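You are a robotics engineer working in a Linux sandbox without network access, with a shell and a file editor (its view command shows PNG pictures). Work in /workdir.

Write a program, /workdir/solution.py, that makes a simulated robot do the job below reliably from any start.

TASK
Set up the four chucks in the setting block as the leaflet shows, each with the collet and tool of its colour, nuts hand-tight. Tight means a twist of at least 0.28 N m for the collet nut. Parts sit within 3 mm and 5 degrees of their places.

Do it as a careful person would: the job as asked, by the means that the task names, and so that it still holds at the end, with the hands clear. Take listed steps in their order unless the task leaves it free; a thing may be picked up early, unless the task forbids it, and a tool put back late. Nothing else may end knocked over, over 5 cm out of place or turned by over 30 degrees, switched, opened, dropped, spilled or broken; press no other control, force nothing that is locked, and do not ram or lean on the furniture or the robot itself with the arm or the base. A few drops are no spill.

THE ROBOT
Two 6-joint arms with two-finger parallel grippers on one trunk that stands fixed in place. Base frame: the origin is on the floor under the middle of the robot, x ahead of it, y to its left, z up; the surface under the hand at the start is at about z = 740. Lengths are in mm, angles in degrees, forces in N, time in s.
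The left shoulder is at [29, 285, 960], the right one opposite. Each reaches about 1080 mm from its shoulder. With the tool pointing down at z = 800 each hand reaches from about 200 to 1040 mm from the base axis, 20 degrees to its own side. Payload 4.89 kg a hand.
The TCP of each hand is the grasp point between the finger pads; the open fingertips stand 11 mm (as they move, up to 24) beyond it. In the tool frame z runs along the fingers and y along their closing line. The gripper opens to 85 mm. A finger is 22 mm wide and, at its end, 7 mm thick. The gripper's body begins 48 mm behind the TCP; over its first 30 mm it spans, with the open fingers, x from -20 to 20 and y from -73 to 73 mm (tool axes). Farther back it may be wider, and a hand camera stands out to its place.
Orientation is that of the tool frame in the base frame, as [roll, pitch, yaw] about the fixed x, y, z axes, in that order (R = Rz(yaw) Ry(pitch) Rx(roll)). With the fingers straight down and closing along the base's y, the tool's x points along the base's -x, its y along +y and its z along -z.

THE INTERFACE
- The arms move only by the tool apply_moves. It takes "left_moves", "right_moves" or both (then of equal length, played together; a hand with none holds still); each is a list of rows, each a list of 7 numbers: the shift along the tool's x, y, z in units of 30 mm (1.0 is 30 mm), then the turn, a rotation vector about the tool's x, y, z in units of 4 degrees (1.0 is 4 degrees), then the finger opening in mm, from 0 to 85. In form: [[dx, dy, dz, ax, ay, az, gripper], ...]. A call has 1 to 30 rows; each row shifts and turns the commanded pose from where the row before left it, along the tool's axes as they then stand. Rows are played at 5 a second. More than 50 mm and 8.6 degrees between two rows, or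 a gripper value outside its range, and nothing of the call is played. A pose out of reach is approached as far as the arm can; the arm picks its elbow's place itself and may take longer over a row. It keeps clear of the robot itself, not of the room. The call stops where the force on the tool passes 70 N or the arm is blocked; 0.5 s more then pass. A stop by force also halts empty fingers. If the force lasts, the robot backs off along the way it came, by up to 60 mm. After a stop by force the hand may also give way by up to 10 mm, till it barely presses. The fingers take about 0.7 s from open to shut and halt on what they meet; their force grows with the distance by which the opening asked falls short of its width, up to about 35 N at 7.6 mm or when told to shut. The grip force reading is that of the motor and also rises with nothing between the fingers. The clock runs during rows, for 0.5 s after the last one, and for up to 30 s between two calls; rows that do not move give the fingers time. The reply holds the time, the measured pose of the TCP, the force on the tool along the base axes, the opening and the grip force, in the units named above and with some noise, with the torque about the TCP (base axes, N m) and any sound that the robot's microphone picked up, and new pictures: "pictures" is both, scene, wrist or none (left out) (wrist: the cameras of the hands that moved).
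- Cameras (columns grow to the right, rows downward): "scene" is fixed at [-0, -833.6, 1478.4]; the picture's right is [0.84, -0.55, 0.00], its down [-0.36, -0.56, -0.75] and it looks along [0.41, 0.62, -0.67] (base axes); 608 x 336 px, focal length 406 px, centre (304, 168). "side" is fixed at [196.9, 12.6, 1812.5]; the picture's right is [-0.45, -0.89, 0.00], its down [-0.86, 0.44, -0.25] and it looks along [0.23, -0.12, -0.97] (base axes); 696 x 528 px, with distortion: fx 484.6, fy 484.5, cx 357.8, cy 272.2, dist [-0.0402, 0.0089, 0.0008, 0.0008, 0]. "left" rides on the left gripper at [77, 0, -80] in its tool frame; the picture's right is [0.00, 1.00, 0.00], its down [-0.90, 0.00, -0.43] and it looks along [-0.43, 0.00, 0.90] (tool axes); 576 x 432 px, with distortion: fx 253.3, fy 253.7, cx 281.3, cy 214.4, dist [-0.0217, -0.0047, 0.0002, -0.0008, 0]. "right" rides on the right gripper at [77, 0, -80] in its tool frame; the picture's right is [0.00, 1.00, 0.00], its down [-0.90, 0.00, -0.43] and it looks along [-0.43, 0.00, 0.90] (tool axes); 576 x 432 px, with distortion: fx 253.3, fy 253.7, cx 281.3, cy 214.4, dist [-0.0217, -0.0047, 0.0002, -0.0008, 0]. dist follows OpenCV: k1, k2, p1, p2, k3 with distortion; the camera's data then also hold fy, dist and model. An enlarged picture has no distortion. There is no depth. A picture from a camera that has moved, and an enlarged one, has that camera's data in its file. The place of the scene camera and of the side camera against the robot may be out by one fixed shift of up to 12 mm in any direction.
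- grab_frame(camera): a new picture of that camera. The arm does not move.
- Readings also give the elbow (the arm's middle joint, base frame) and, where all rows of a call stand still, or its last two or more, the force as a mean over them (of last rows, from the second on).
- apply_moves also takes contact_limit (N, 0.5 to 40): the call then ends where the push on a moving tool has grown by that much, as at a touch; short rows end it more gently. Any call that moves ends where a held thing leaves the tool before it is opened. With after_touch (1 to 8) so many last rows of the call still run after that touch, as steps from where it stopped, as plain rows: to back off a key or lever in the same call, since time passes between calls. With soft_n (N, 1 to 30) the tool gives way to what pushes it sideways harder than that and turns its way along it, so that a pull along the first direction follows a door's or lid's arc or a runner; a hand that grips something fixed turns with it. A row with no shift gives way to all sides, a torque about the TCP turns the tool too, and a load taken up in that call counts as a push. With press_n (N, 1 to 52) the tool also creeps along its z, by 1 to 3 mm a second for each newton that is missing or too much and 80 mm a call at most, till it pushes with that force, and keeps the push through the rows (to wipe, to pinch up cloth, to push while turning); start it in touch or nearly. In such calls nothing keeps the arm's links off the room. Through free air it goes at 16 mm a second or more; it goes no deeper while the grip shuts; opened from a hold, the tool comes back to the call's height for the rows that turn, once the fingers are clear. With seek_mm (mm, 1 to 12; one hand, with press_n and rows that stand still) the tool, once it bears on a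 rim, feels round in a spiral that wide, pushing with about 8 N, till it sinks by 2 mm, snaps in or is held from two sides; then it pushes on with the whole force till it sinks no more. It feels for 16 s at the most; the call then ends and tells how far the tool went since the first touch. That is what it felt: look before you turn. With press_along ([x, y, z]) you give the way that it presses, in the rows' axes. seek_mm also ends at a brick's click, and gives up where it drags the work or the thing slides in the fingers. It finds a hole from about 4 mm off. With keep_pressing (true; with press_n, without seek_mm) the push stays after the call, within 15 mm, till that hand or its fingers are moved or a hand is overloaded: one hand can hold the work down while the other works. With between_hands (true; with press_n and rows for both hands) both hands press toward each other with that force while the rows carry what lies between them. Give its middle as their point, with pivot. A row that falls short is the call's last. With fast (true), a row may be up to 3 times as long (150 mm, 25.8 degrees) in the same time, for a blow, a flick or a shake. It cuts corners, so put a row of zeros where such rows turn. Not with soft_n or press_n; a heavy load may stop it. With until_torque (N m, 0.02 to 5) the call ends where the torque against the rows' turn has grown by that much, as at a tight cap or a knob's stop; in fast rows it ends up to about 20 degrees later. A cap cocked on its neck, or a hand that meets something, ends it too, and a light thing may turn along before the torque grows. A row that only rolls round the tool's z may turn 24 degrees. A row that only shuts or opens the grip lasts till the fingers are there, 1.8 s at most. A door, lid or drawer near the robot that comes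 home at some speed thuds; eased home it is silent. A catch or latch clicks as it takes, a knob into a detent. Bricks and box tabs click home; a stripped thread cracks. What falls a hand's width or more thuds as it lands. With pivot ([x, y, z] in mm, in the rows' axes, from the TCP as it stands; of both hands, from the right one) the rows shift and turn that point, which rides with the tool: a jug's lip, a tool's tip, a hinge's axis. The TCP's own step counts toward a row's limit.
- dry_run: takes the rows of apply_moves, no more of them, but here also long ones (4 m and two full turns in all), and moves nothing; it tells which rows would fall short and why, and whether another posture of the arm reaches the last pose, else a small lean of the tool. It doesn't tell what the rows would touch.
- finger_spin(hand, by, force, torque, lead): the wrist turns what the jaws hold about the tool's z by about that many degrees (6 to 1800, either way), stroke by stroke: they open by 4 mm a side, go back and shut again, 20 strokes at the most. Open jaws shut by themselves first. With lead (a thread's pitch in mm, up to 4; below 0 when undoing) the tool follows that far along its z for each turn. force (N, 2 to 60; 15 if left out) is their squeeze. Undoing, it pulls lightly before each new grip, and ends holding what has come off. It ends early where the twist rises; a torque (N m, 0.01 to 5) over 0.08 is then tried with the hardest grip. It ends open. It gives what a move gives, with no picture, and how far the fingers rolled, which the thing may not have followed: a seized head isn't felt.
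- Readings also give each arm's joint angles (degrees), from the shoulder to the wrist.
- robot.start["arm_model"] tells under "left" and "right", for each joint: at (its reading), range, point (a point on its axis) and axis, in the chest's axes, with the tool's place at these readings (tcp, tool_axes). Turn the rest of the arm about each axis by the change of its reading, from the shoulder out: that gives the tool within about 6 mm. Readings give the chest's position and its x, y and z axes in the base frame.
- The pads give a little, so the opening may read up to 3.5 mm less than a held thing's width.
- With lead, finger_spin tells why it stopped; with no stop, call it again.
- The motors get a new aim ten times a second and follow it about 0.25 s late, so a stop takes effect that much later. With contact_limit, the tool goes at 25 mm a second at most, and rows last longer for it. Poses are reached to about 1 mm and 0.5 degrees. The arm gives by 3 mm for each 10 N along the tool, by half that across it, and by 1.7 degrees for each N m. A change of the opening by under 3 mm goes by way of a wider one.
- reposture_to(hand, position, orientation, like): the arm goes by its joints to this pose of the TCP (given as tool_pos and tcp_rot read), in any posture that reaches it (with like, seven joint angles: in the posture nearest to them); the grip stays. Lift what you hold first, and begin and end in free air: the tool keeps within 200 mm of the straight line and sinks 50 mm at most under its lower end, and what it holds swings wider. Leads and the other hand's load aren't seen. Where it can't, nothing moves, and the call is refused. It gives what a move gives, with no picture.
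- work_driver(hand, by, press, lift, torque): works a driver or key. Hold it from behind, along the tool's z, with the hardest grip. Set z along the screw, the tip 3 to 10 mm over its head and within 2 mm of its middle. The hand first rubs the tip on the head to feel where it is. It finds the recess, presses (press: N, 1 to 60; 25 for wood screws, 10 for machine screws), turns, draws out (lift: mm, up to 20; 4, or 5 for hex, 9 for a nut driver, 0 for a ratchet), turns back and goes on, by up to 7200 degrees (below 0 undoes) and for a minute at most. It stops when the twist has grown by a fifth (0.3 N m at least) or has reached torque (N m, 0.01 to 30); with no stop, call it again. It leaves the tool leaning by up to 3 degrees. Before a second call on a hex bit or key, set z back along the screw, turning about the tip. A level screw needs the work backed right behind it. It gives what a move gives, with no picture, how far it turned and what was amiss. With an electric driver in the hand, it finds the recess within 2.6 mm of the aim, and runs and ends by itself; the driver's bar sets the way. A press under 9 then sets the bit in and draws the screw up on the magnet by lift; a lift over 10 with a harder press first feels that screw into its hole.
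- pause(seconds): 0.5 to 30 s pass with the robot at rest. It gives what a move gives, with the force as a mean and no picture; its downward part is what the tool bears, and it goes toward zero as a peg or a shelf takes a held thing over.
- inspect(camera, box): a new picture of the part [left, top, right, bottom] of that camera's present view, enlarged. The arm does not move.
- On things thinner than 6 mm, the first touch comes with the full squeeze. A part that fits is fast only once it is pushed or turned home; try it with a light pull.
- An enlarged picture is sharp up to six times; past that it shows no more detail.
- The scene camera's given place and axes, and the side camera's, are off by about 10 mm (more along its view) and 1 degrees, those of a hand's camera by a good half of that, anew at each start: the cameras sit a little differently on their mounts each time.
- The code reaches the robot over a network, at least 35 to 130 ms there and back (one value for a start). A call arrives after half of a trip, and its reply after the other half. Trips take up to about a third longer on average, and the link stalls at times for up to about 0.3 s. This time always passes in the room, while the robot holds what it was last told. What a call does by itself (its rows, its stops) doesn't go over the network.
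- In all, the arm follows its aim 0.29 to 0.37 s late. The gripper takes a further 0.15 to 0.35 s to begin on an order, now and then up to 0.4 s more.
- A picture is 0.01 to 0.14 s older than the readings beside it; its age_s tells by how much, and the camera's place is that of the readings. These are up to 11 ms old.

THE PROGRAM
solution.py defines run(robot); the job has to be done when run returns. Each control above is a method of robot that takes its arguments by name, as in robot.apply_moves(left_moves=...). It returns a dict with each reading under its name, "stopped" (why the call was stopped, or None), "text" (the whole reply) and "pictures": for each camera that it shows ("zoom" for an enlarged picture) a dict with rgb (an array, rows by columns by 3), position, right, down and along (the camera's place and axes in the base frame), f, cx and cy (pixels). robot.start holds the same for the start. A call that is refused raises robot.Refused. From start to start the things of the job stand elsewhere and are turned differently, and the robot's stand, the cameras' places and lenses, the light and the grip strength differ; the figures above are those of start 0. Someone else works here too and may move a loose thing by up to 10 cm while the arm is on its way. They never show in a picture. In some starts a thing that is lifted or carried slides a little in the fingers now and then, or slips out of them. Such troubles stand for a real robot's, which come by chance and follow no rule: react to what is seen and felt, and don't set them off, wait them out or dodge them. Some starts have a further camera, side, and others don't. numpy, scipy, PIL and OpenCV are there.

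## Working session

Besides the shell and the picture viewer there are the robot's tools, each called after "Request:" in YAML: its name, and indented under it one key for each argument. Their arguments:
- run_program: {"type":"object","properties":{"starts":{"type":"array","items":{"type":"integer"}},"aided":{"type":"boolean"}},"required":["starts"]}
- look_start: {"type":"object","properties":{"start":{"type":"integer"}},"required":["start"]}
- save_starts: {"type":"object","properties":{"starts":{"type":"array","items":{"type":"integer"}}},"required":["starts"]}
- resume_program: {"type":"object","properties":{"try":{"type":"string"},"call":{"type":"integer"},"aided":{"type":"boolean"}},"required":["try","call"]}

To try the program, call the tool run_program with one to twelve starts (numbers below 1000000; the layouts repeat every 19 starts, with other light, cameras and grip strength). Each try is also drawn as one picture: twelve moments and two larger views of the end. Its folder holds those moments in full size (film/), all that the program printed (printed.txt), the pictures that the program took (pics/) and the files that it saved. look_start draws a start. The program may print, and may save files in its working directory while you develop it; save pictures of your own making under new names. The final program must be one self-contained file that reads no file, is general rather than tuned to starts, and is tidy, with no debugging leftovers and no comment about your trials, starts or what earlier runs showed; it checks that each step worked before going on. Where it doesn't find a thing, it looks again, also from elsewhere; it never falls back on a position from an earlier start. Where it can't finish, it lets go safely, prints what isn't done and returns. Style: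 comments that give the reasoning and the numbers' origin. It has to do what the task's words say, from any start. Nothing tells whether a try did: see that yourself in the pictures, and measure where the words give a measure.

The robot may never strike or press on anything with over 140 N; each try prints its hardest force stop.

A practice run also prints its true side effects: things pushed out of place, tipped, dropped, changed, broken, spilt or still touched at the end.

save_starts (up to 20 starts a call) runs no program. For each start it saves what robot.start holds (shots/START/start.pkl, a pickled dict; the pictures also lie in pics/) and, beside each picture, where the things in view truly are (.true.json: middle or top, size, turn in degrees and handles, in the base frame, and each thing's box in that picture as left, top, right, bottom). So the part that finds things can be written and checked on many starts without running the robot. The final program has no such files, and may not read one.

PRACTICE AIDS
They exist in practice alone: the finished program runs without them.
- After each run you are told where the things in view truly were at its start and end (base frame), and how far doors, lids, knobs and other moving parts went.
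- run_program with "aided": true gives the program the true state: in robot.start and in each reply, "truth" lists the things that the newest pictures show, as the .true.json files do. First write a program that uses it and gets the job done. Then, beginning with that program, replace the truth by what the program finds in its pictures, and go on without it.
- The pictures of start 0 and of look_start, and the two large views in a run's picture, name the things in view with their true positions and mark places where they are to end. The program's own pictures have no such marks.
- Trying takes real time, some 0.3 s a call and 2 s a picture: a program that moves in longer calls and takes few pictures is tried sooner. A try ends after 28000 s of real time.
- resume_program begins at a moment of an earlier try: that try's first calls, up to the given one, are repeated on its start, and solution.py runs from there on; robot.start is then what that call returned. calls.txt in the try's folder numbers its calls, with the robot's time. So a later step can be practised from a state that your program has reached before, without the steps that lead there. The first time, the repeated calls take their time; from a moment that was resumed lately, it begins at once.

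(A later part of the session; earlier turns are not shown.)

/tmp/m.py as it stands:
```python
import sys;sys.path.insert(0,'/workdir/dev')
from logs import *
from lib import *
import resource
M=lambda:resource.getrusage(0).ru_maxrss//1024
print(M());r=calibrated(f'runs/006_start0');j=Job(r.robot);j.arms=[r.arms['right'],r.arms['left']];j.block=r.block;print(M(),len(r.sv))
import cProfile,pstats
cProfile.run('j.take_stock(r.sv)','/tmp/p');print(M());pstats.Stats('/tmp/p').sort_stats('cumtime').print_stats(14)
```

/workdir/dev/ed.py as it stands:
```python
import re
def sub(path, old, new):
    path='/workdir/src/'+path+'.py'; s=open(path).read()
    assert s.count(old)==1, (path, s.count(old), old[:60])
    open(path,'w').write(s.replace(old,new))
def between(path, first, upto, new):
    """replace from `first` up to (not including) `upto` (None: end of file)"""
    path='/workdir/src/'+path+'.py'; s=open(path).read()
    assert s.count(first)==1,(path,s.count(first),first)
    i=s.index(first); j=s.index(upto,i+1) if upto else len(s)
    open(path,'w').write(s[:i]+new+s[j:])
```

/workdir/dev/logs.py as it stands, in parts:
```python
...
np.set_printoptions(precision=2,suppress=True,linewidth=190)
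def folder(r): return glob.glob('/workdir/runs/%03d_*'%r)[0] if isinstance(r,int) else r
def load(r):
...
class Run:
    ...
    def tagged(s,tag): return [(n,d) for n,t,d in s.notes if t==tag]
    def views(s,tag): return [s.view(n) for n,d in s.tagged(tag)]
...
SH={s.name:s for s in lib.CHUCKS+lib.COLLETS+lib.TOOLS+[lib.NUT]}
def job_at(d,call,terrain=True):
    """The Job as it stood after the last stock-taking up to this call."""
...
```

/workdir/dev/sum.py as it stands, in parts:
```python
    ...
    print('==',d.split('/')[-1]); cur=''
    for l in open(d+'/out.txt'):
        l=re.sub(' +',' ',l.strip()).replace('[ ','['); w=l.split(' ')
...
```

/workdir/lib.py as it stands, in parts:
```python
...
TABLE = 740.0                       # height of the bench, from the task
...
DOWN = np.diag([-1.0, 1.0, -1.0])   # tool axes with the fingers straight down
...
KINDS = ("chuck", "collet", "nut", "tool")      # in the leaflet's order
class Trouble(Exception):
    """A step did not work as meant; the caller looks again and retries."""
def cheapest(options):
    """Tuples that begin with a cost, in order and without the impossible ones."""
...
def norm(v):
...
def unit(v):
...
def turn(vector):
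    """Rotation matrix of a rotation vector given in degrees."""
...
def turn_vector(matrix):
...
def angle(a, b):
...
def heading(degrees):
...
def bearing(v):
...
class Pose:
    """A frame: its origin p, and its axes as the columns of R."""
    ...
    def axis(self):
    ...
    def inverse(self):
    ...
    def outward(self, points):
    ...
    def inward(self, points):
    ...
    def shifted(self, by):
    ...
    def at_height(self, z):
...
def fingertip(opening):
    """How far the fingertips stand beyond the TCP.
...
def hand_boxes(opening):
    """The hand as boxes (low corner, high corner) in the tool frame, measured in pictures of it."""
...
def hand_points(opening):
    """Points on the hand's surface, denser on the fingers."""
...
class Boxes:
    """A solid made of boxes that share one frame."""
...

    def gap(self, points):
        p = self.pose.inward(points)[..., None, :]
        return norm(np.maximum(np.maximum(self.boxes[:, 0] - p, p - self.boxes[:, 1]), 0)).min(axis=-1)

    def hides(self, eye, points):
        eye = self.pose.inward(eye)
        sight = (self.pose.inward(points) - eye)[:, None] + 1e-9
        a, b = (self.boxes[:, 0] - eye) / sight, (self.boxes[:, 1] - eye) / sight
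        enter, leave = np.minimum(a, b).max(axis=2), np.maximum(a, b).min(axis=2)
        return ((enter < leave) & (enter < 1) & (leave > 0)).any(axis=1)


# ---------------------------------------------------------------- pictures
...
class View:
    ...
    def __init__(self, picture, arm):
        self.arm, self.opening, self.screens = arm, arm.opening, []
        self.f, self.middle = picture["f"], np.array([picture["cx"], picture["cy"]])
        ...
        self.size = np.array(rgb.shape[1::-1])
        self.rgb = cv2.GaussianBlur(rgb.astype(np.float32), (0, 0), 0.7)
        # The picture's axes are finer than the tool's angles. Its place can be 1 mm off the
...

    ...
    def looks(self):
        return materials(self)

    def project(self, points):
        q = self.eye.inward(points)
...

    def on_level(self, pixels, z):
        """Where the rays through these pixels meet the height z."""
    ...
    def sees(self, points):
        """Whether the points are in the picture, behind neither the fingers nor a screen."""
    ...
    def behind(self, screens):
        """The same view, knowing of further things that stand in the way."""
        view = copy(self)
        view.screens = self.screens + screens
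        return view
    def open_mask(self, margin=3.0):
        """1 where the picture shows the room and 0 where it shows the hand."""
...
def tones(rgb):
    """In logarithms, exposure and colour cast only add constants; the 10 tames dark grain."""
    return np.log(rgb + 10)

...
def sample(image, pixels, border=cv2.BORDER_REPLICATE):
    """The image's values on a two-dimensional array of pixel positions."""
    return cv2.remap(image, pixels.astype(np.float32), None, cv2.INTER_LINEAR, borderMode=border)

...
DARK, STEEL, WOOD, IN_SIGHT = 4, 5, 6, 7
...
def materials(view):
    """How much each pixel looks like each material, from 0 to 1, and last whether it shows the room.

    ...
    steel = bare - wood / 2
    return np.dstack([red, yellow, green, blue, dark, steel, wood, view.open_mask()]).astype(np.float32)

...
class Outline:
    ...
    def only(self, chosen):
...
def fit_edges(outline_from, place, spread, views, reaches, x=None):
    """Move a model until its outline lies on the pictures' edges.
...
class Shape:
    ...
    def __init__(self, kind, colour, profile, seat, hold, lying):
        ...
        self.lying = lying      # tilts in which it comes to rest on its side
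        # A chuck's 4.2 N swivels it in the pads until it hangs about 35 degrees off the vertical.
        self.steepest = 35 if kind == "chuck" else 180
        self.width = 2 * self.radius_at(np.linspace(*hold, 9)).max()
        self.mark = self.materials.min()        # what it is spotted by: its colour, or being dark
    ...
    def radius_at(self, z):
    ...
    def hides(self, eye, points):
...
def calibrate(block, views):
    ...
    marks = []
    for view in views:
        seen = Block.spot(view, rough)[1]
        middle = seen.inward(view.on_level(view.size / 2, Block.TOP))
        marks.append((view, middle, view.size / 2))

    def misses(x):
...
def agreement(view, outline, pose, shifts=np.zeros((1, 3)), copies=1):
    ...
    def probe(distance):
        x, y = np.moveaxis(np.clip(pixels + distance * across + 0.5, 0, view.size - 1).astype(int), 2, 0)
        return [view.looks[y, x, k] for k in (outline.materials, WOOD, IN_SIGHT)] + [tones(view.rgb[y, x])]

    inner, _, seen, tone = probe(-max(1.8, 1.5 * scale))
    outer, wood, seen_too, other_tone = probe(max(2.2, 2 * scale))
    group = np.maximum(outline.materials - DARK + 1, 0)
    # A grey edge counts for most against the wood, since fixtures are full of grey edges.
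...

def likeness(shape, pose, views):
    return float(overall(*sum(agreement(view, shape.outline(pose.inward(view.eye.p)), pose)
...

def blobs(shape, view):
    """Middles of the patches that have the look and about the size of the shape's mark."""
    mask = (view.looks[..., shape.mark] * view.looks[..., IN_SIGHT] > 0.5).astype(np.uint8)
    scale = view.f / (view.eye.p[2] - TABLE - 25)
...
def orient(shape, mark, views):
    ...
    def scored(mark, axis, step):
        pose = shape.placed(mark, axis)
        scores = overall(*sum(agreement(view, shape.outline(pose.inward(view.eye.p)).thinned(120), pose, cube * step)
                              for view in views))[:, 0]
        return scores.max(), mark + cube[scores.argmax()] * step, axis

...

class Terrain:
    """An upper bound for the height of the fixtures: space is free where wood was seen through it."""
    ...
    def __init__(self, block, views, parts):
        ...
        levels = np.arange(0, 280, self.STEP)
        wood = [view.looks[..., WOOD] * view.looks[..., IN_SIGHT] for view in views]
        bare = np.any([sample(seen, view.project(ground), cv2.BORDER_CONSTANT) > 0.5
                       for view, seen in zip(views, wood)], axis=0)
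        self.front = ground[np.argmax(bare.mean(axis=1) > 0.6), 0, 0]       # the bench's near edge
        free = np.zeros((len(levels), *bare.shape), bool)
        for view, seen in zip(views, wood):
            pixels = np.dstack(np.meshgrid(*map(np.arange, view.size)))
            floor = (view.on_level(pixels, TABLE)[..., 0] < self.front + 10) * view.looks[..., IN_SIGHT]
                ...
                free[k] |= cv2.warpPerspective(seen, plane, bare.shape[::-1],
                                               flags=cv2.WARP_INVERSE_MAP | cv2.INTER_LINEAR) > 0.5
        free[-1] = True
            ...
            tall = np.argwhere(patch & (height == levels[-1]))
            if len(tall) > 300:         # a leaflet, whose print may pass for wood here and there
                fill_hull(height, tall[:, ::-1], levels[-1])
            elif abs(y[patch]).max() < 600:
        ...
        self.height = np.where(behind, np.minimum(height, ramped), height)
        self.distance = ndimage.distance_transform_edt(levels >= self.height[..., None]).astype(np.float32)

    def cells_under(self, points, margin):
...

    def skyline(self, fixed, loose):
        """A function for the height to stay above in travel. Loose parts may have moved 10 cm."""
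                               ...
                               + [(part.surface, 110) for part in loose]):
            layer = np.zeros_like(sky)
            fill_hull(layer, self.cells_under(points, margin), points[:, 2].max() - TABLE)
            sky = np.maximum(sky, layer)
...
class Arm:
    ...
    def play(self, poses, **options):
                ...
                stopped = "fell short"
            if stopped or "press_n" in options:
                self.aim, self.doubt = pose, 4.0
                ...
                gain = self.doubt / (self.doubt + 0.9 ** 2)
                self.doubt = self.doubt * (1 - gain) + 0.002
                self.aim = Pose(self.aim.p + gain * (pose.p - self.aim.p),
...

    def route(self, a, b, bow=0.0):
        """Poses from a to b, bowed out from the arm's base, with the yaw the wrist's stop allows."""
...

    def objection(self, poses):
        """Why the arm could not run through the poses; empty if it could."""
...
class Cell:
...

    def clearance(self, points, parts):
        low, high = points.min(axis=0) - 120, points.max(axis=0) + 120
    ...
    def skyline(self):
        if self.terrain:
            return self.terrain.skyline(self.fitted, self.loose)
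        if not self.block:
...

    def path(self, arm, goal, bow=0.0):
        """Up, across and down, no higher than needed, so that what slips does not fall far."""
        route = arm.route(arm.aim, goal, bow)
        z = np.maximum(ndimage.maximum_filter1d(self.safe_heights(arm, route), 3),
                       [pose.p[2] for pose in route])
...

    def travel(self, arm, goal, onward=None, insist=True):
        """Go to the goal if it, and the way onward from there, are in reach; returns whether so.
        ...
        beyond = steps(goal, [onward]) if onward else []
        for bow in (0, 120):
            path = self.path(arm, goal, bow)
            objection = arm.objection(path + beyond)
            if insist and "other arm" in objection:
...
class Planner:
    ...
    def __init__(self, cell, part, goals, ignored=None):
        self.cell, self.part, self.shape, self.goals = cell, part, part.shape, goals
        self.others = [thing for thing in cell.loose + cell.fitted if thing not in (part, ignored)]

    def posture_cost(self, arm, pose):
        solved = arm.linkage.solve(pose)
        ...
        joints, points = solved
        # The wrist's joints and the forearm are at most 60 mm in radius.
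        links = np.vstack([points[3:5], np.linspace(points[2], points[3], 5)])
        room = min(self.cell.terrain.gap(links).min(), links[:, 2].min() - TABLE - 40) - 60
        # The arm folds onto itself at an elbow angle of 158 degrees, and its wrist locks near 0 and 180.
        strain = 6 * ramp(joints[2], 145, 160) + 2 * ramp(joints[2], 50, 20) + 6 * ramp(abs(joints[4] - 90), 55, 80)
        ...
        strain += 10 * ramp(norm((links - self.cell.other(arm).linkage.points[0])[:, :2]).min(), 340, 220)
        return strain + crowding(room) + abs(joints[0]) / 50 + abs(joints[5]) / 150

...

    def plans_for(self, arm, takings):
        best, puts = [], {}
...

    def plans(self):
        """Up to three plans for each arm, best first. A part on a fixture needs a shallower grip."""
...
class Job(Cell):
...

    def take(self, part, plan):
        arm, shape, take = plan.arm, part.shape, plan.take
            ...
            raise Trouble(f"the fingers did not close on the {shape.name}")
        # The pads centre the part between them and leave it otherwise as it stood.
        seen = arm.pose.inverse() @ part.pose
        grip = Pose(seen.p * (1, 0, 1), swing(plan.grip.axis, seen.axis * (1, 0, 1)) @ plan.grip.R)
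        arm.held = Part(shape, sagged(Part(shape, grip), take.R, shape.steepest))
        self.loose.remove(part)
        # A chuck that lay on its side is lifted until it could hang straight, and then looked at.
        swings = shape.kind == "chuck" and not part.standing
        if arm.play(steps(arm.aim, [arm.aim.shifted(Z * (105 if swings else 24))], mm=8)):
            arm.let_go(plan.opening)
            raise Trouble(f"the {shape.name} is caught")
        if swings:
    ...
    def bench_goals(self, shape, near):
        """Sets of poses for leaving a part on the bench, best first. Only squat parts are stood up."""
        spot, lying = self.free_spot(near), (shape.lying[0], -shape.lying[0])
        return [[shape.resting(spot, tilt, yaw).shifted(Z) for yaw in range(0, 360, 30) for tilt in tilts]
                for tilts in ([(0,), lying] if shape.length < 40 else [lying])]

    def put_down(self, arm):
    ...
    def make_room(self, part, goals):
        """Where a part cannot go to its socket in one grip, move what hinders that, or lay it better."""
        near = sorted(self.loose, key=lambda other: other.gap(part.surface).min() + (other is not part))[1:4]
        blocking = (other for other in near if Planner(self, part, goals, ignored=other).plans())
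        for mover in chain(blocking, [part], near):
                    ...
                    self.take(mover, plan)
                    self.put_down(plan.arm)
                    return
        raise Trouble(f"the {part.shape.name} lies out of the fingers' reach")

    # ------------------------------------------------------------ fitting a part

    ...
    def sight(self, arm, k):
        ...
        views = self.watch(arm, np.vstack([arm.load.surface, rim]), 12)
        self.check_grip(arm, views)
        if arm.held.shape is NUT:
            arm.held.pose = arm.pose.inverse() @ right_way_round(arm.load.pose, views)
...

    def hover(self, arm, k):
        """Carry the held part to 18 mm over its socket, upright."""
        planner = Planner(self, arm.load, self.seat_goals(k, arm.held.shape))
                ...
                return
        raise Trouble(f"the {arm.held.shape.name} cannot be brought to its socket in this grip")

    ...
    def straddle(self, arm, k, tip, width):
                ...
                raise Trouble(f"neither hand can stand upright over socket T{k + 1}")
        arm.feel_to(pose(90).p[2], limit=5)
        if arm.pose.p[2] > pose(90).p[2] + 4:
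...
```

View /workdir/v/p.png

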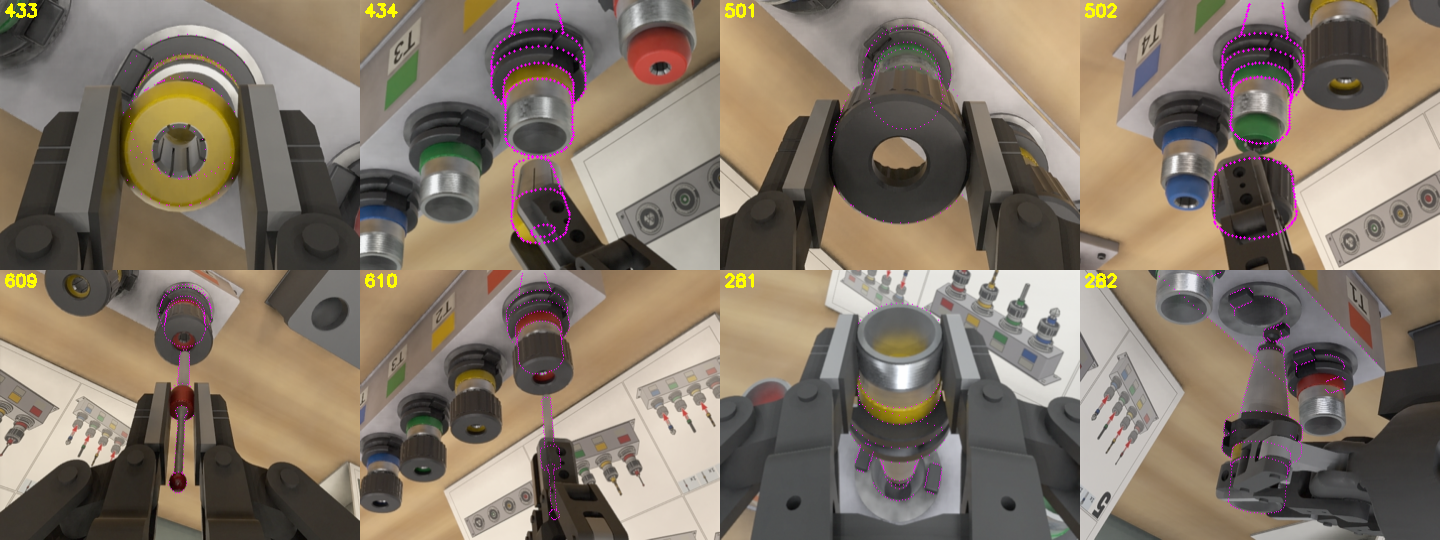

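```bash
cd /workdir && cp lib.py bak/lib_013.py && python3 - <<'EOF'
import sys; sys.path.insert(0,'/workdir/dev')
from ed import *
# ---- memory
sub('20_view','self.rgb = cv2.GaussianBlur(rgb.astype(np.float32), (0, 0), 0.7)','self.rgb, self.original = cv2.GaussianBlur(rgb, (0, 0), 0.7), self')
sub('20_view','        return materials(self)\n','        return materials(self) if self is self.original else self.original.looks\n')
sub('20_view','self.rgb, self.original = cv2.GaussianBlur(rgb, (0, 0), 0.7), self','self.rgb = cv2.GaussianBlur(rgb, (0, 0), 0.7)')
sub('20_view','materials(self) if self is self.original else self.original.looks','self.source.looks if self.source else materials(self)')
sub('20_view','self.arm, self.opening, self.screens = arm, arm.opening, []','self.arm, self.opening, self.screens, self.source = arm, arm.opening, [], None')
sub('20_view','view.screens = self.screens + screens','view.screens, view.source = self.screens + screens, self')
sub('20_view','np.log(rgb + 10)','np.log(rgb + np.float32(10))')
sub('20_view','''    return cv2.remap(image, pixels.astype(np.float32), None, cv2.INTER_LINEAR, borderMode=border)''','''    return np.float32(cv2.remap(image, np.float32(pixels), None, cv2.INTER_LINEAR, borderMode=border))''')
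sub('25_colour','from 0 to 1, and last','from 0 to 255, and last')
sub('25_colour','''    return np.dstack([red, yellow, green, blue, dark, steel, wood, view.open_mask()]).astype(np.float32)''','''    return np.dstack([np.uint8(255 * layer) for layer in (red, yellow, green, blue, dark, steel, wood, view.open_mask())])''')
between('42_search','        x, y = np.moveaxis(np.clip(pixels + distance','    inner, _, seen','''        x, y = np.moveaxis(np.clip(pixels + distance * across + 0.5, 0, view.size - 1).astype(int), 2, 0)
        index = y * view.size[0] + x
        layers = [view.looks.take(index * (IN_SIGHT + 1) + k) / 255 for k in (outline.materials, WOOD, IN_SIGHT)]
        return layers + [tones(view.rgb.reshape(-1, 3).take(index, axis=0))]

''')
sub('42_search','(view.looks[..., shape.mark] * view.looks[..., IN_SIGHT] > 0.5)','(view.shows(shape.mark) > 127)')
sub('20_view','''    def project(self''','''    def shows(self, material):
        return self.looks[..., material] & self.looks[..., IN_SIGHT]

    def project(self''')
between('42_search','def likeness(','def blobs(','''def likeness(shape, pose, views, shifts=np.zeros((1, 3))):
    """How much the views look like the shape in this pose, from 0 to 1, for each of the shifts."""
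    sums = np.zeros((2, len(shifts), 1, 3))
    for view in views:
        outline = shape.outline(pose.inward(view.eye.p))
        outline = outline.only(view.sees(pose.outward(outline.points)))
        if len(outline.table):
            sums += agreement(view, outline, pose, shifts)
    return overall(*sums).squeeze()[()]


''')
between('42_search','''        pose = shape.placed(mark, axis)
''','        return scores.max(), mark','''        scores = likeness(shape, shape.placed(mark, axis), views, cube * step)
''')
between('44_terrain','        wood = [view.looks','        self.front =','''        bare = np.any([sample(view.shows(WOOD), view.project(ground), cv2.BORDER_CONSTANT) > 127
                       for view in views], axis=0)
''')
between('44_terrain','        for view, seen in zip(views, wood):\n            pixels','            lens =','''        for view in views:
            pixels = np.dstack(np.meshgrid(*map(np.arange, view.size)))
            floor = (view.on_level(pixels, TABLE)[..., 0] < self.front + 10) * view.looks[..., IN_SIGHT]
            seen = cv2.erode(np.maximum(view.shows(WOOD), floor), np.ones((3, 3)))
''')
sub('44_terrain','cv2.INTER_LINEAR) > 0.5','cv2.INTER_LINEAR) > 127')
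sub('44_terrain','''            if len(tall) > 300:         # a leaflet, whose print may pass for wood here and there
''','''            if len(tall) > 300 and abs(y[patch]).min() < 200:
                # The block's leaflet, whose print may pass for wood here and there.
''')
sub('44_terrain','''        self.distance = ndimage.distance_transform_edt(levels >= self.height[..., None]).astype(np.float32)
''','''        # Distances within each level, and then to the levels below, as far as 100 mm.
        flat = np.dstack([cv2.distanceTransform(np.uint8(z >= self.height), cv2.DIST_L2, 5).clip(0, 25)
                          for z in levels])
        self.distance = flat.copy()
        for k in range(1, 25):
            np.minimum(self.distance[..., k:], np.hypot(flat[..., :-k], k), out=self.distance[..., k:])
''')
sub('44_terrain','cval=50','cval=25')
sub('44_terrain','''    def hides(self, eye, points):
        return self.shape.hides(self.pose.inward(eye), self.pose.inward(points))
''','''    def hides(self, eye, points):
        eye, points = self.pose.inward(eye), self.pose.inward(points)
        half = self.shape.length / 2
        near = norm(np.cross(unit(points - eye), Z * half - eye)) < half + self.shape.radius
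        if near.any():
            near[near] = self.shape.hides(eye, points[near])
        return near
''')
between('44_terrain','    def gap(self, points):\n        """Distance from the points to the part','class Terrain','''    def gap(self, points, most=30.0):
        """Distance from the points to the part, taken as a stack of discs, up to a limit."""
        q = self.pose.inward(points)
        gap = np.full(q.shape[:-1], most, float)
        near = norm(q - Z * q[..., 2:].clip(0, self.shape.length)) < self.shape.radius + most
        z = np.linspace(0, self.shape.length - 0.1, 24)
        beside = np.maximum(norm(q[near, :2])[:, None] - self.shape.radius_at(z + 0.05), 0)
        gap[near] = np.hypot(beside, q[near, 2:] - z).min(axis=1, initial=most)
        return gap


''')
between('44_terrain','    def skyline(','            layer = np.zeros_like','''    def skyline(self, parts):
        """A function for the height to stay above in travel, with 20 mm to spare sideways."""
        sky = ndimage.grey_dilation(self.height, 11)
        block = self.block.pose.outward(list(product((-34, 34), (-156, 156), (Block.KEY,))))
        for points in [block] + [part.surface for part in parts]:
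''')
sub('44_terrain','self.cells_under(points, margin), points','self.cells_under(points, 20), points')
sub('60_cell','self.terrain.skyline(self.fitted, self.loose)','self.terrain.skyline(self.fitted + self.loose)')
between('60_cell','    def clearance(','    def skyline(','''    def clearance(self, points, parts, most=30.0):
        low, high = points.min(axis=0) - 90 - most, points.max(axis=0) + 90 + most
        near = [part for part in parts if ((part.mark > low) & (part.mark < high)).all()]
        return min(most, self.terrain.gap(points).min(), *(part.gap(points, most).min() for part in near))

''')
# ---- aim tracking
between('50_arm','            if stopped or "press_n" in options:','                self.doubt = self.doubt *','''            if "row's line" in (stopped or ""):
                self.aim, self.doubt = self.aim.at_height(pose.p[2]), max(self.doubt, 0.5)
            elif stopped or "press_n" in options:
                self.aim, self.doubt = pose, 4.0
            elif way > 30 and not options:
                # Rows add to the commanded pose, which each long move misses anew by about 0.9 mm
                # and 0.2 degrees. A far greater miss means that the robot has reset that pose.
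                if norm(pose.p - self.aim.p) > 4 or norm(turn_vector(pose.R @ self.aim.R.T)) > 0.6:
                    self.doubt = 4.0
                gain = self.doubt / (self.doubt + 0.9 ** 2)
''')
sub('50_arm','(1 - gain) + 0.002','(1 - gain) + 0.01')
between('50_arm','    def route(','    def objection(','''    def route(self, a, via, b):
        """Poses from a by way of a point to b, turning the way that the wrist's stop allows."""
        leans = lean_and_yaw(a.R)[0], lean_and_yaw(b.R)[0]
        yaws = self.linkage.yaw(a), self.linkage.yaw(b)
        twist = np.hypot(yaws[1] - yaws[0], norm(leans[1] - leans[0]))
        legs = norm(np.array([via - a.p, b.p - via])[:, :2]) + 1
        first, second = 1 + (legs * max(1 / 36, twist / 7.8 / legs.sum())).astype(int)
        points = np.vstack([np.linspace(a.p, via, first, endpoint=False), np.linspace(via, b.p, second + 1)])
        return [Pose(p, tool_axes(yaws[0] * (1 - t) + yaws[1] * t, leans[0] * (1 - t) + leans[1] * t))
                for p, t in zip(points, np.linspace(0, 1, len(points)))]

''')
between('60_cell','    def path(','        z = np.maximum(ndimage','''    def paths(self, arm, goal, via=None):
        """Ways to a goal: by the given point, then straight, then bowed out from the arm's base."""
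        middle = (arm.aim.p + goal.p) / 2
        bowed = middle + 120 * unit((middle - arm.linkage.points[0]) * (1, 1, 0))
        return (self.path(arm, point, goal) for point in (via, middle, bowed) if point is not None)

    def path(self, arm, via, goal):
        """Up, across and down, no higher than needed."""
        route = arm.route(arm.aim, via, goal)
''')
sub('60_cell','def travel(self, arm, goal, onward=None, insist=True)','def travel(self, arm, goal, onward=None, via=None, insist=True)')
sub('60_cell','''        for bow in (0, 120):
            path = self.path(arm, goal, bow)
''','''        for path in self.paths(arm, goal, via):
''')
sub('60_cell','''        for bow in (0, 120):
            path = self.path(arm, Pose([400, arm.side * 600, 1120], DOWN), bow)
''','''        for path in self.paths(arm, Pose([400, arm.side * 600, 1120], DOWN)):
''')
# ---- planner
between('70_plan','        # The wrist\'s joints and the forearm','        # The arm folds','''        # The forearm and the wrist's housings stay within 65 mm of the lines between the joints.
        joins = [*points[2:5], points[5] - 100 * pose.axis, points[5] - 50 * pose.axis]
        links = np.vstack([np.linspace(a, b, 2 + int(norm(b - a) / 40)) for a, b in zip(joins, joins[1:])])
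        room = min(self.cell.clearance(links, self.others, 100), links[:, 2].min() - TABLE) - 65
''')
sub('70_plan','crowding(room) +','crowding(room / 2) +')
between('70_plan','    def plans_for(','    def plans(self','''    def put_cost(self, arm, grip, R):
        key = (arm, *(grip.p / 3).round(), *grip.axis.round(1))
        if key not in self.put_costs:
            self.put_costs[key] = min((cost for cost, _ in self.puts(arm, grip, R, 1)), default=np.inf)
        return self.put_costs[key]

    def plans_for(self, arm, takings):
        best = []
        for cost, take, opening, grip in takings:
            # A chuck's 4.2 N may swivel it in the pads until it hangs about 35 degrees off the vertical.
            grips = grip, sagged(Part(self.shape, grip), take.R, 35 if self.shape.kind == "chuck" else 180)
            bound = best[-1][0] if len(best) == 3 else np.inf
            bound -= np.mean([min(lean_cost(goal.R @ each.R.T) for goal in self.goals[:2]) for each in grips])
            if cost < bound:
                cost += self.posture_cost(arm, take)
            if cost < bound:
                low, high = sorted(self.put_cost(arm, each, take.R) for each in grips)
                cost += (low + min(high, low + 20)) / 2
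                best = cheapest(best + [(cost, Plan(arm, take, opening, grip))])[:3]
        return best

''')
sub('70_plan','''if thing not in (part, ignored)]
''','''if thing not in (part, ignored)]
        self.put_costs = {}
''')
between('35_shapes',"        # A chuck's 4.2 N",'        self.width = 2','')
open('/workdir/src/70_plan.py','a').write('''
    def pinches(self):
        """Any grips that would do for dragging the part, as (cost, pose, opening).

        They may lie off-centre, so that one finger slips in close by the part and draws it along.
        """
        shape, pose = self.shape, self.part.pose
        places = [(z, bearing(pose.axis), 2 * shape.radius_at(z + np.arange(-11, 12)).max())
                  for z in np.linspace(6, shape.length - 6, 2 + int(shape.length / 25))]
        if shape.length < 60:       # end to end
            places.append((shape.length / 2, bearing(pose.axis) + 90, shape.length + 3))
        floor, tilts = self.part.surface[:, 2].min() + 1.5, (0, 20, -20)
        for (z, yaw, width), flip, roll, lean, off in product(places, (0, 180), tilts, tilts, (0, 8, -8, 12, -12)):
            R = tool_axes(yaw + flip) @ turn(X * roll) @ turn(Y * lean)
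            hand, opening = Pose(pose.outward(Z * z) + R @ (0, off, 4 - fingertip(width)), R), round(width + 24)
            lowest = min(hand.outward(hand_points(round(each)))[:, 2].min() for each in (width, opening))
            if lowest > floor - 3:
                hand = hand.shifted(Z * max(floor - lowest, 0))
                gap = self.cell.clearance(hand.outward(hand_points(opening)), self.others)
                yield crowding(gap) + lean_cost(R) + crowding(14 - abs(off)) / 2, hand, opening

    def drags(self):
        return [plan for _, plan in cheapest(
            (cost + self.posture_cost(arm, hand), Plan(arm, hand, opening, None))
            for cost, hand, opening in cheapest(self.pinches())[:30] for arm in self.cell.arms)[:6]]

    def way_out(self, hand):
        """The shift that brings the part, and these points of the hand, down on the bench in the open."""
        points = np.vstack([self.part.surface + Z * 5, hand])
        drop = Z * (self.part.surface[:, 2].min() - TABLE)

        def room(way):
            on_way = sum(self.cell.clearance(points + way * share, self.others, 8) for share in (0.2, 0.4, 0.7))
            edge = (self.part.surface + way)[:, 0].min() - self.cell.terrain.front
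            return 3 * on_way + self.cell.clearance(points + way - drop, self.others, 50) + min(edge, 70) - norm(way) / 8

        return max((length * way for length in (45, 80) for way in heading(np.arange(0, 360, 15))), key=room) - drop
''')
# ---- job
between('80_job','    def take(','        # The pads centre','''    def close_on(self, part, plan):
        arm, take = plan.arm, plan.take
        arm.grip = plan.opening
        arm.play(steps(arm.aim, [take.at_height(arm.aim.p[2])] * 4))
        # In a tight place, the fingers are lined up once more just before they pass the part's top.
        if self.clearance(take.outward(arm.body), self.screens(part)[1:]) < 5 or plan.opening < part.shape.width + 10:
            arm.feel_to(take.p[2] + part.surface[:, 2].max() + 3 - take.outward(arm.body)[:, 2].min(), limit=5)
            arm.settle(take.at_height(arm.pose.p[2]), within=0.8)
        arm.feel_to(take.p[2] + 2, limit=5)
        if arm.pose.p[2] > take.p[2] + 5:
            raise Trouble(f"something is in the way of the {part.shape.name}")
        arm.settle(take.at_height(arm.pose.p[2]), within=1.2)
        arm.feel_to(take.p[2], limit=4, mm=1.5)
        stopped = arm.set_grip(0)
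        if stopped or not (-3.5 < arm.opening - part.shape.width < 2.5 if plan.grip else arm.opening > 1):
            arm.let_go(plan.opening)
            raise Trouble(f"the fingers did not close on the {part.shape.name}")

    def drag(self, part):
        """Pull a part into the open by any place that the fingers get at; returns whether there is one."""
        planner = Planner(self, part, [])
        plan = self.approach(part, planner.drags())
        if plan:
            arm = plan.arm
            self.close_on(part, plan)
            goal = arm.aim.shifted(planner.way_out(arm.aim.outward(arm.body)))
            arm.play(steps(arm.aim, [pose.at_height(arm.aim.p[2] + 4) for pose in (arm.aim, goal)], mm=6))
            arm.feel_to(goal.p[2], limit=5, mm=3)
            arm.let_go(arm.opening + 10)
        return bool(plan)

    def take(self, part, plan):
        arm, shape = plan.arm, part.shape
        self.close_on(part, plan)
''')
between('80_job','        arm.held = Part(shape, sagged','        if arm.play(steps(arm.aim, [arm.aim.shifted(Z * (105','''        # A chuck that lay on its side is lifted until it could hang straight, and then looked at.
        swings = shape.kind == "chuck" and part.pose.axis[2] < 0.9
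        arm.held = Part(shape, sagged(Part(shape, grip), plan.take.R, 55) if swings else grip)
        self.loose.remove(part)
''')
sub('80_job','''        spot, lying = self.free_spot(near), (shape.lying[0], -shape.lying[0])
        return [[shape.resting(spot, tilt, yaw).shifted(Z) for yaw in range(0, 360, 30) for tilt in tilts]
                for tilts in ([(0,), lying] if shape.length < 40 else [lying])]
''','''        spot, tilt = self.free_spot(near), shape.lying[0]
        # The hand will have to lean over a lying part's head, so that must not point at the block.
        lying = [shape.resting(spot, side * tilt, yaw + 90 * side).shifted(Z)
                 for yaw in range(0, 181, 30) for side in (1, -1)]
        standing = [shape.resting(spot, 0, yaw).shifted(Z) for yaw in range(0, 360, 30)]
        return [standing, lying] if shape.length < 60 else [lying]
''')
sub('80_job','''                    self.put_down(plan.arm)
                    return
''','''                    self.put_down(plan.arm)
                    return
            if not mover.standing and self.drag(mover):
                return
''')
between('80_job','        near = sorted(self.loose, key=lambda other: other.gap','        blocking =','''        near = [other for gap, other in cheapest((other.gap(part.surface, 60).min(), other) for other in self.loose)
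                if other is not part and gap < 60]
''')
between('80_job','        self.check_grip(arm, views)\n        if arm.held.shape is NUT','    def hover(','''        stack = self.stacks[k]
        base, outline = (stack[0].pose, stack[0].shape.outline) if stack else (self.block.pose, Block.outline)

        def offset(views, spread):
            screens = [arm.load] + (self.screens(stack[0]) if stack else self.fitted)
            pose, share = fit_edges(outline, base.shifted, [spread] * 3, [view.behind(screens) for view in views],
                                    (2 * spread + 1, 2, 1.5, 1))
            return (pose.p - base.p) * (share > 0.35)

        # From half a metre a view can be 2 mm out, so it is first brought into line with the socket.
        for view in views[1:]:
            view.reading = view.reading.shifted(-offset([view], 1.2))
        self.check_grip(arm, views)
        if arm.held.shape is NUT:
            arm.held.pose = arm.pose.inverse() @ right_way_round(arm.load.pose, views)
        return self.seat(k, arm.held.shape).p + offset(views, 0.7)

''')
between('80_job','        """Carry the held part to 18 mm','        raise Trouble(f"the {arm.held.shape.name} cannot be brought','''        """Carry the held part to 18 mm over its socket: low, and not across the other sockets."""
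        planner = Planner(self, arm.load, self.seat_goals(k, arm.held.shape))
        front = np.r_[(self.block.socket(k) - 90 * self.block.pose.R[:, 0])[:2], arm.aim.p[2]]
        via = front if norm((arm.aim.p - self.block.socket(k))[:2]) > 100 else None
        for _, put in planner.puts(arm, arm.held.pose, arm.pose.R, 5):
            if self.travel(arm, put.shifted(Z * (self.mouth(k) + 18 - (put @ arm.held.pose).p[2])), put, via):
                return
''')
sub('80_job','''        arm.feel_to(pose(90).p[2], limit=5)''','''        arm.settle(pose(90).at_height(arm.pose.p[2]), within=2.5)
        arm.feel_to(pose(90).p[2], limit=5)''')
EOF
./build.sh dev/trace.py; export OMP_NUM_THREADS=1; sed -i 's/print_stats(14)/print_stats(0)/' /tmp/m.py; python3 /tmp/m.py | grep -v '^$' | head -5; cat > dev/t_seat.py <<'EOF'
import sys; sys.path.insert(0,'/workdir/dev')
from logs import *
from lib import *
import collections,re
R=collections.defaultdict(list)
for d in sys.argv[1:]:
    r,j=job_at(d,10**6,False)
    for l in open('/workdir/runs/'+d+'/out.txt'):
        m=re.match(r' *(\d+) +\d+ +height_over_seat +\w+ (\d) (.*) -> (\S+)',l)
        if not m: continue
        n,k,sh=int(m[1]),int(m[2]),SH[m[3]]; f=max([x for c,x in r.tagged('fit') if c==n],key=lambda x:x['share'])
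        below=[Part(s,j.seat(k,s).shifted(-3*Z*(s is NUT))) for s in (CHUCKS[k],COLLETS[k],NUT)[:KINDS.index(sh.kind)]]
        V=[r.view(c) for c in f['views']]; hand=Boxes(V[0].hand,hand_boxes(V[0].opening)+[[-1],[1]])
        V=[v.behind([j.block]+below+[hand]*i) for i,v in enumerate(V)]
        R[sh.kind,m[4]=='inf'].append((f['share'],float(likeness(sh,Pose(f['p'],f['R']),V)),float(m[4])))
for k in sorted(R):
    a=np.array(R[k]); print(k,len(a),'share',np.percentile(a[:,0],[0,10,50,100]),'like',np.percentile(a[:,1],[0,10,50,100]),'' if k[1] else np.unique(np.round(a[:,2]*2)/2))
EOF
python3 dev/t_seat.py 013_start{194,195,200,203,208}; cat > /tmp/a.py <<'EOF'
import sys; sys.path.insert(0,'/workdir/dev')
from logs import *
from lib import *
r,j=job_at('013_start194',110,False)
for sh in CHUCKS: print(sh.name,[(round(float(s),2),p.p.round(),round(angle(p.axis,Z))) for s,p in search(sh,j.sv,j.on_bench)[:2]])
p=[p for p in j.loose if p.shape is CHUCKS[0]][0]; V=nearest_views(j.sv,p.mark,6); print(len(V),likeness(p.shape,p.pose,V),[len(blobs(p.shape,v)) for v in V],[v.n for v in V])
r,j=job_at('013_start203',460); p=[p for p in j.loose if p.shape is COLLETS[2]][0]; P=Planner(j,p,[])
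for x in P.drags()[:3]: print(x.arm.name,x.take.p,lean_and_yaw(x.take.R),x.opening,j.clearance(x.take.outward(hand_points(x.opening)),P.others),P.way_out(x.take.outward(hand_points(34))))
EOF
python3 /tmp/a.py
```

```text
91
119 12
222
Tue Dec 22 17:20:52 2026    /tmp/p
         4519660 function calls (4484838 primitive calls) in 16.057 seconds
('chuck', False) 39 share [0.46 0.58 0.68 0.78] like [0.56 0.61 0.66 0.74] [-0.5  0.   0.5  1.   5.   5.5  6.   6.5  7. ]
('chuck', True) 4 share [0.06 0.07 0.07 0.07] like [0.13 0.13 0.14 0.16] 
('collet', False) 19 share [0.71 0.8  0.91 1.  ] like [0.55 0.68 0.8  0.9 ] [-0.5  0.   0.5  1.   1.5  2. ]
('collet', True) 5 share [0.15 0.15 0.15 0.16] like [0.19 0.23 0.28 0.29] 
('nut', False) 56 share [0.52 0.65 0.83 0.98] like [0.45 0.5  0.62 0.77] [-6.  -5.5 -5.  -4.5 -4.  -3.5 -3.  -2.5 -0.5 -0.   0.5  1. ]
('nut', True) 1 share [0.15 0.15 0.15 0.15] like [0.13 0.13 0.13 0.13] 
('tool', False) 18 share [0.76 0.77 0.89 0.98] like [0.4  0.62 0.7  0.82] [-0.   0.5  1.   2.   2.5]
('tool', True) 4 share [0.12 0.13 0.15 0.17] like [0.1  0.11 0.12 0.12] 
red chuck [(0.36, array([563., 210., 739.]), 0), (0.31, array([560., 230., 853.]), 180)]
yellow chuck [(0.62, array([294.,  53., 741.]), 0), (0.28, array([219., 444., 855.]), 180)]
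green chuck [(0.46, array([573.,  51., 738.]), 0), (0.15, array([ 265., -282.,  853.]), 180)]
blue chuck [(0.61, array([320.,  24., 746.]), 76), (0.33, array([358., -49., 852.]), 180)]
2 0.41772250034765684 [1, 1] [68, 69]
right [ 419.77 -233.07  774.68] (array([-22.54, -16.59,   0.  ]), -6.860288596394322) 61 3.9786732847695774 [-40.   -69.28  -0.07]
left [ 418.58 -239.55  770.14] (array([ -3.62, -19.67,   0.  ]), -10.421930808965966) 61 3.894063831724978 [-22.5  -38.97  -0.07]
left [ 419.77 -233.07  774.68] (array([-22.54, -16.59,   0.  ]), -6.860288596394322) 61 3.9786732847695774 [-40.   -69.28  -0.07]
```

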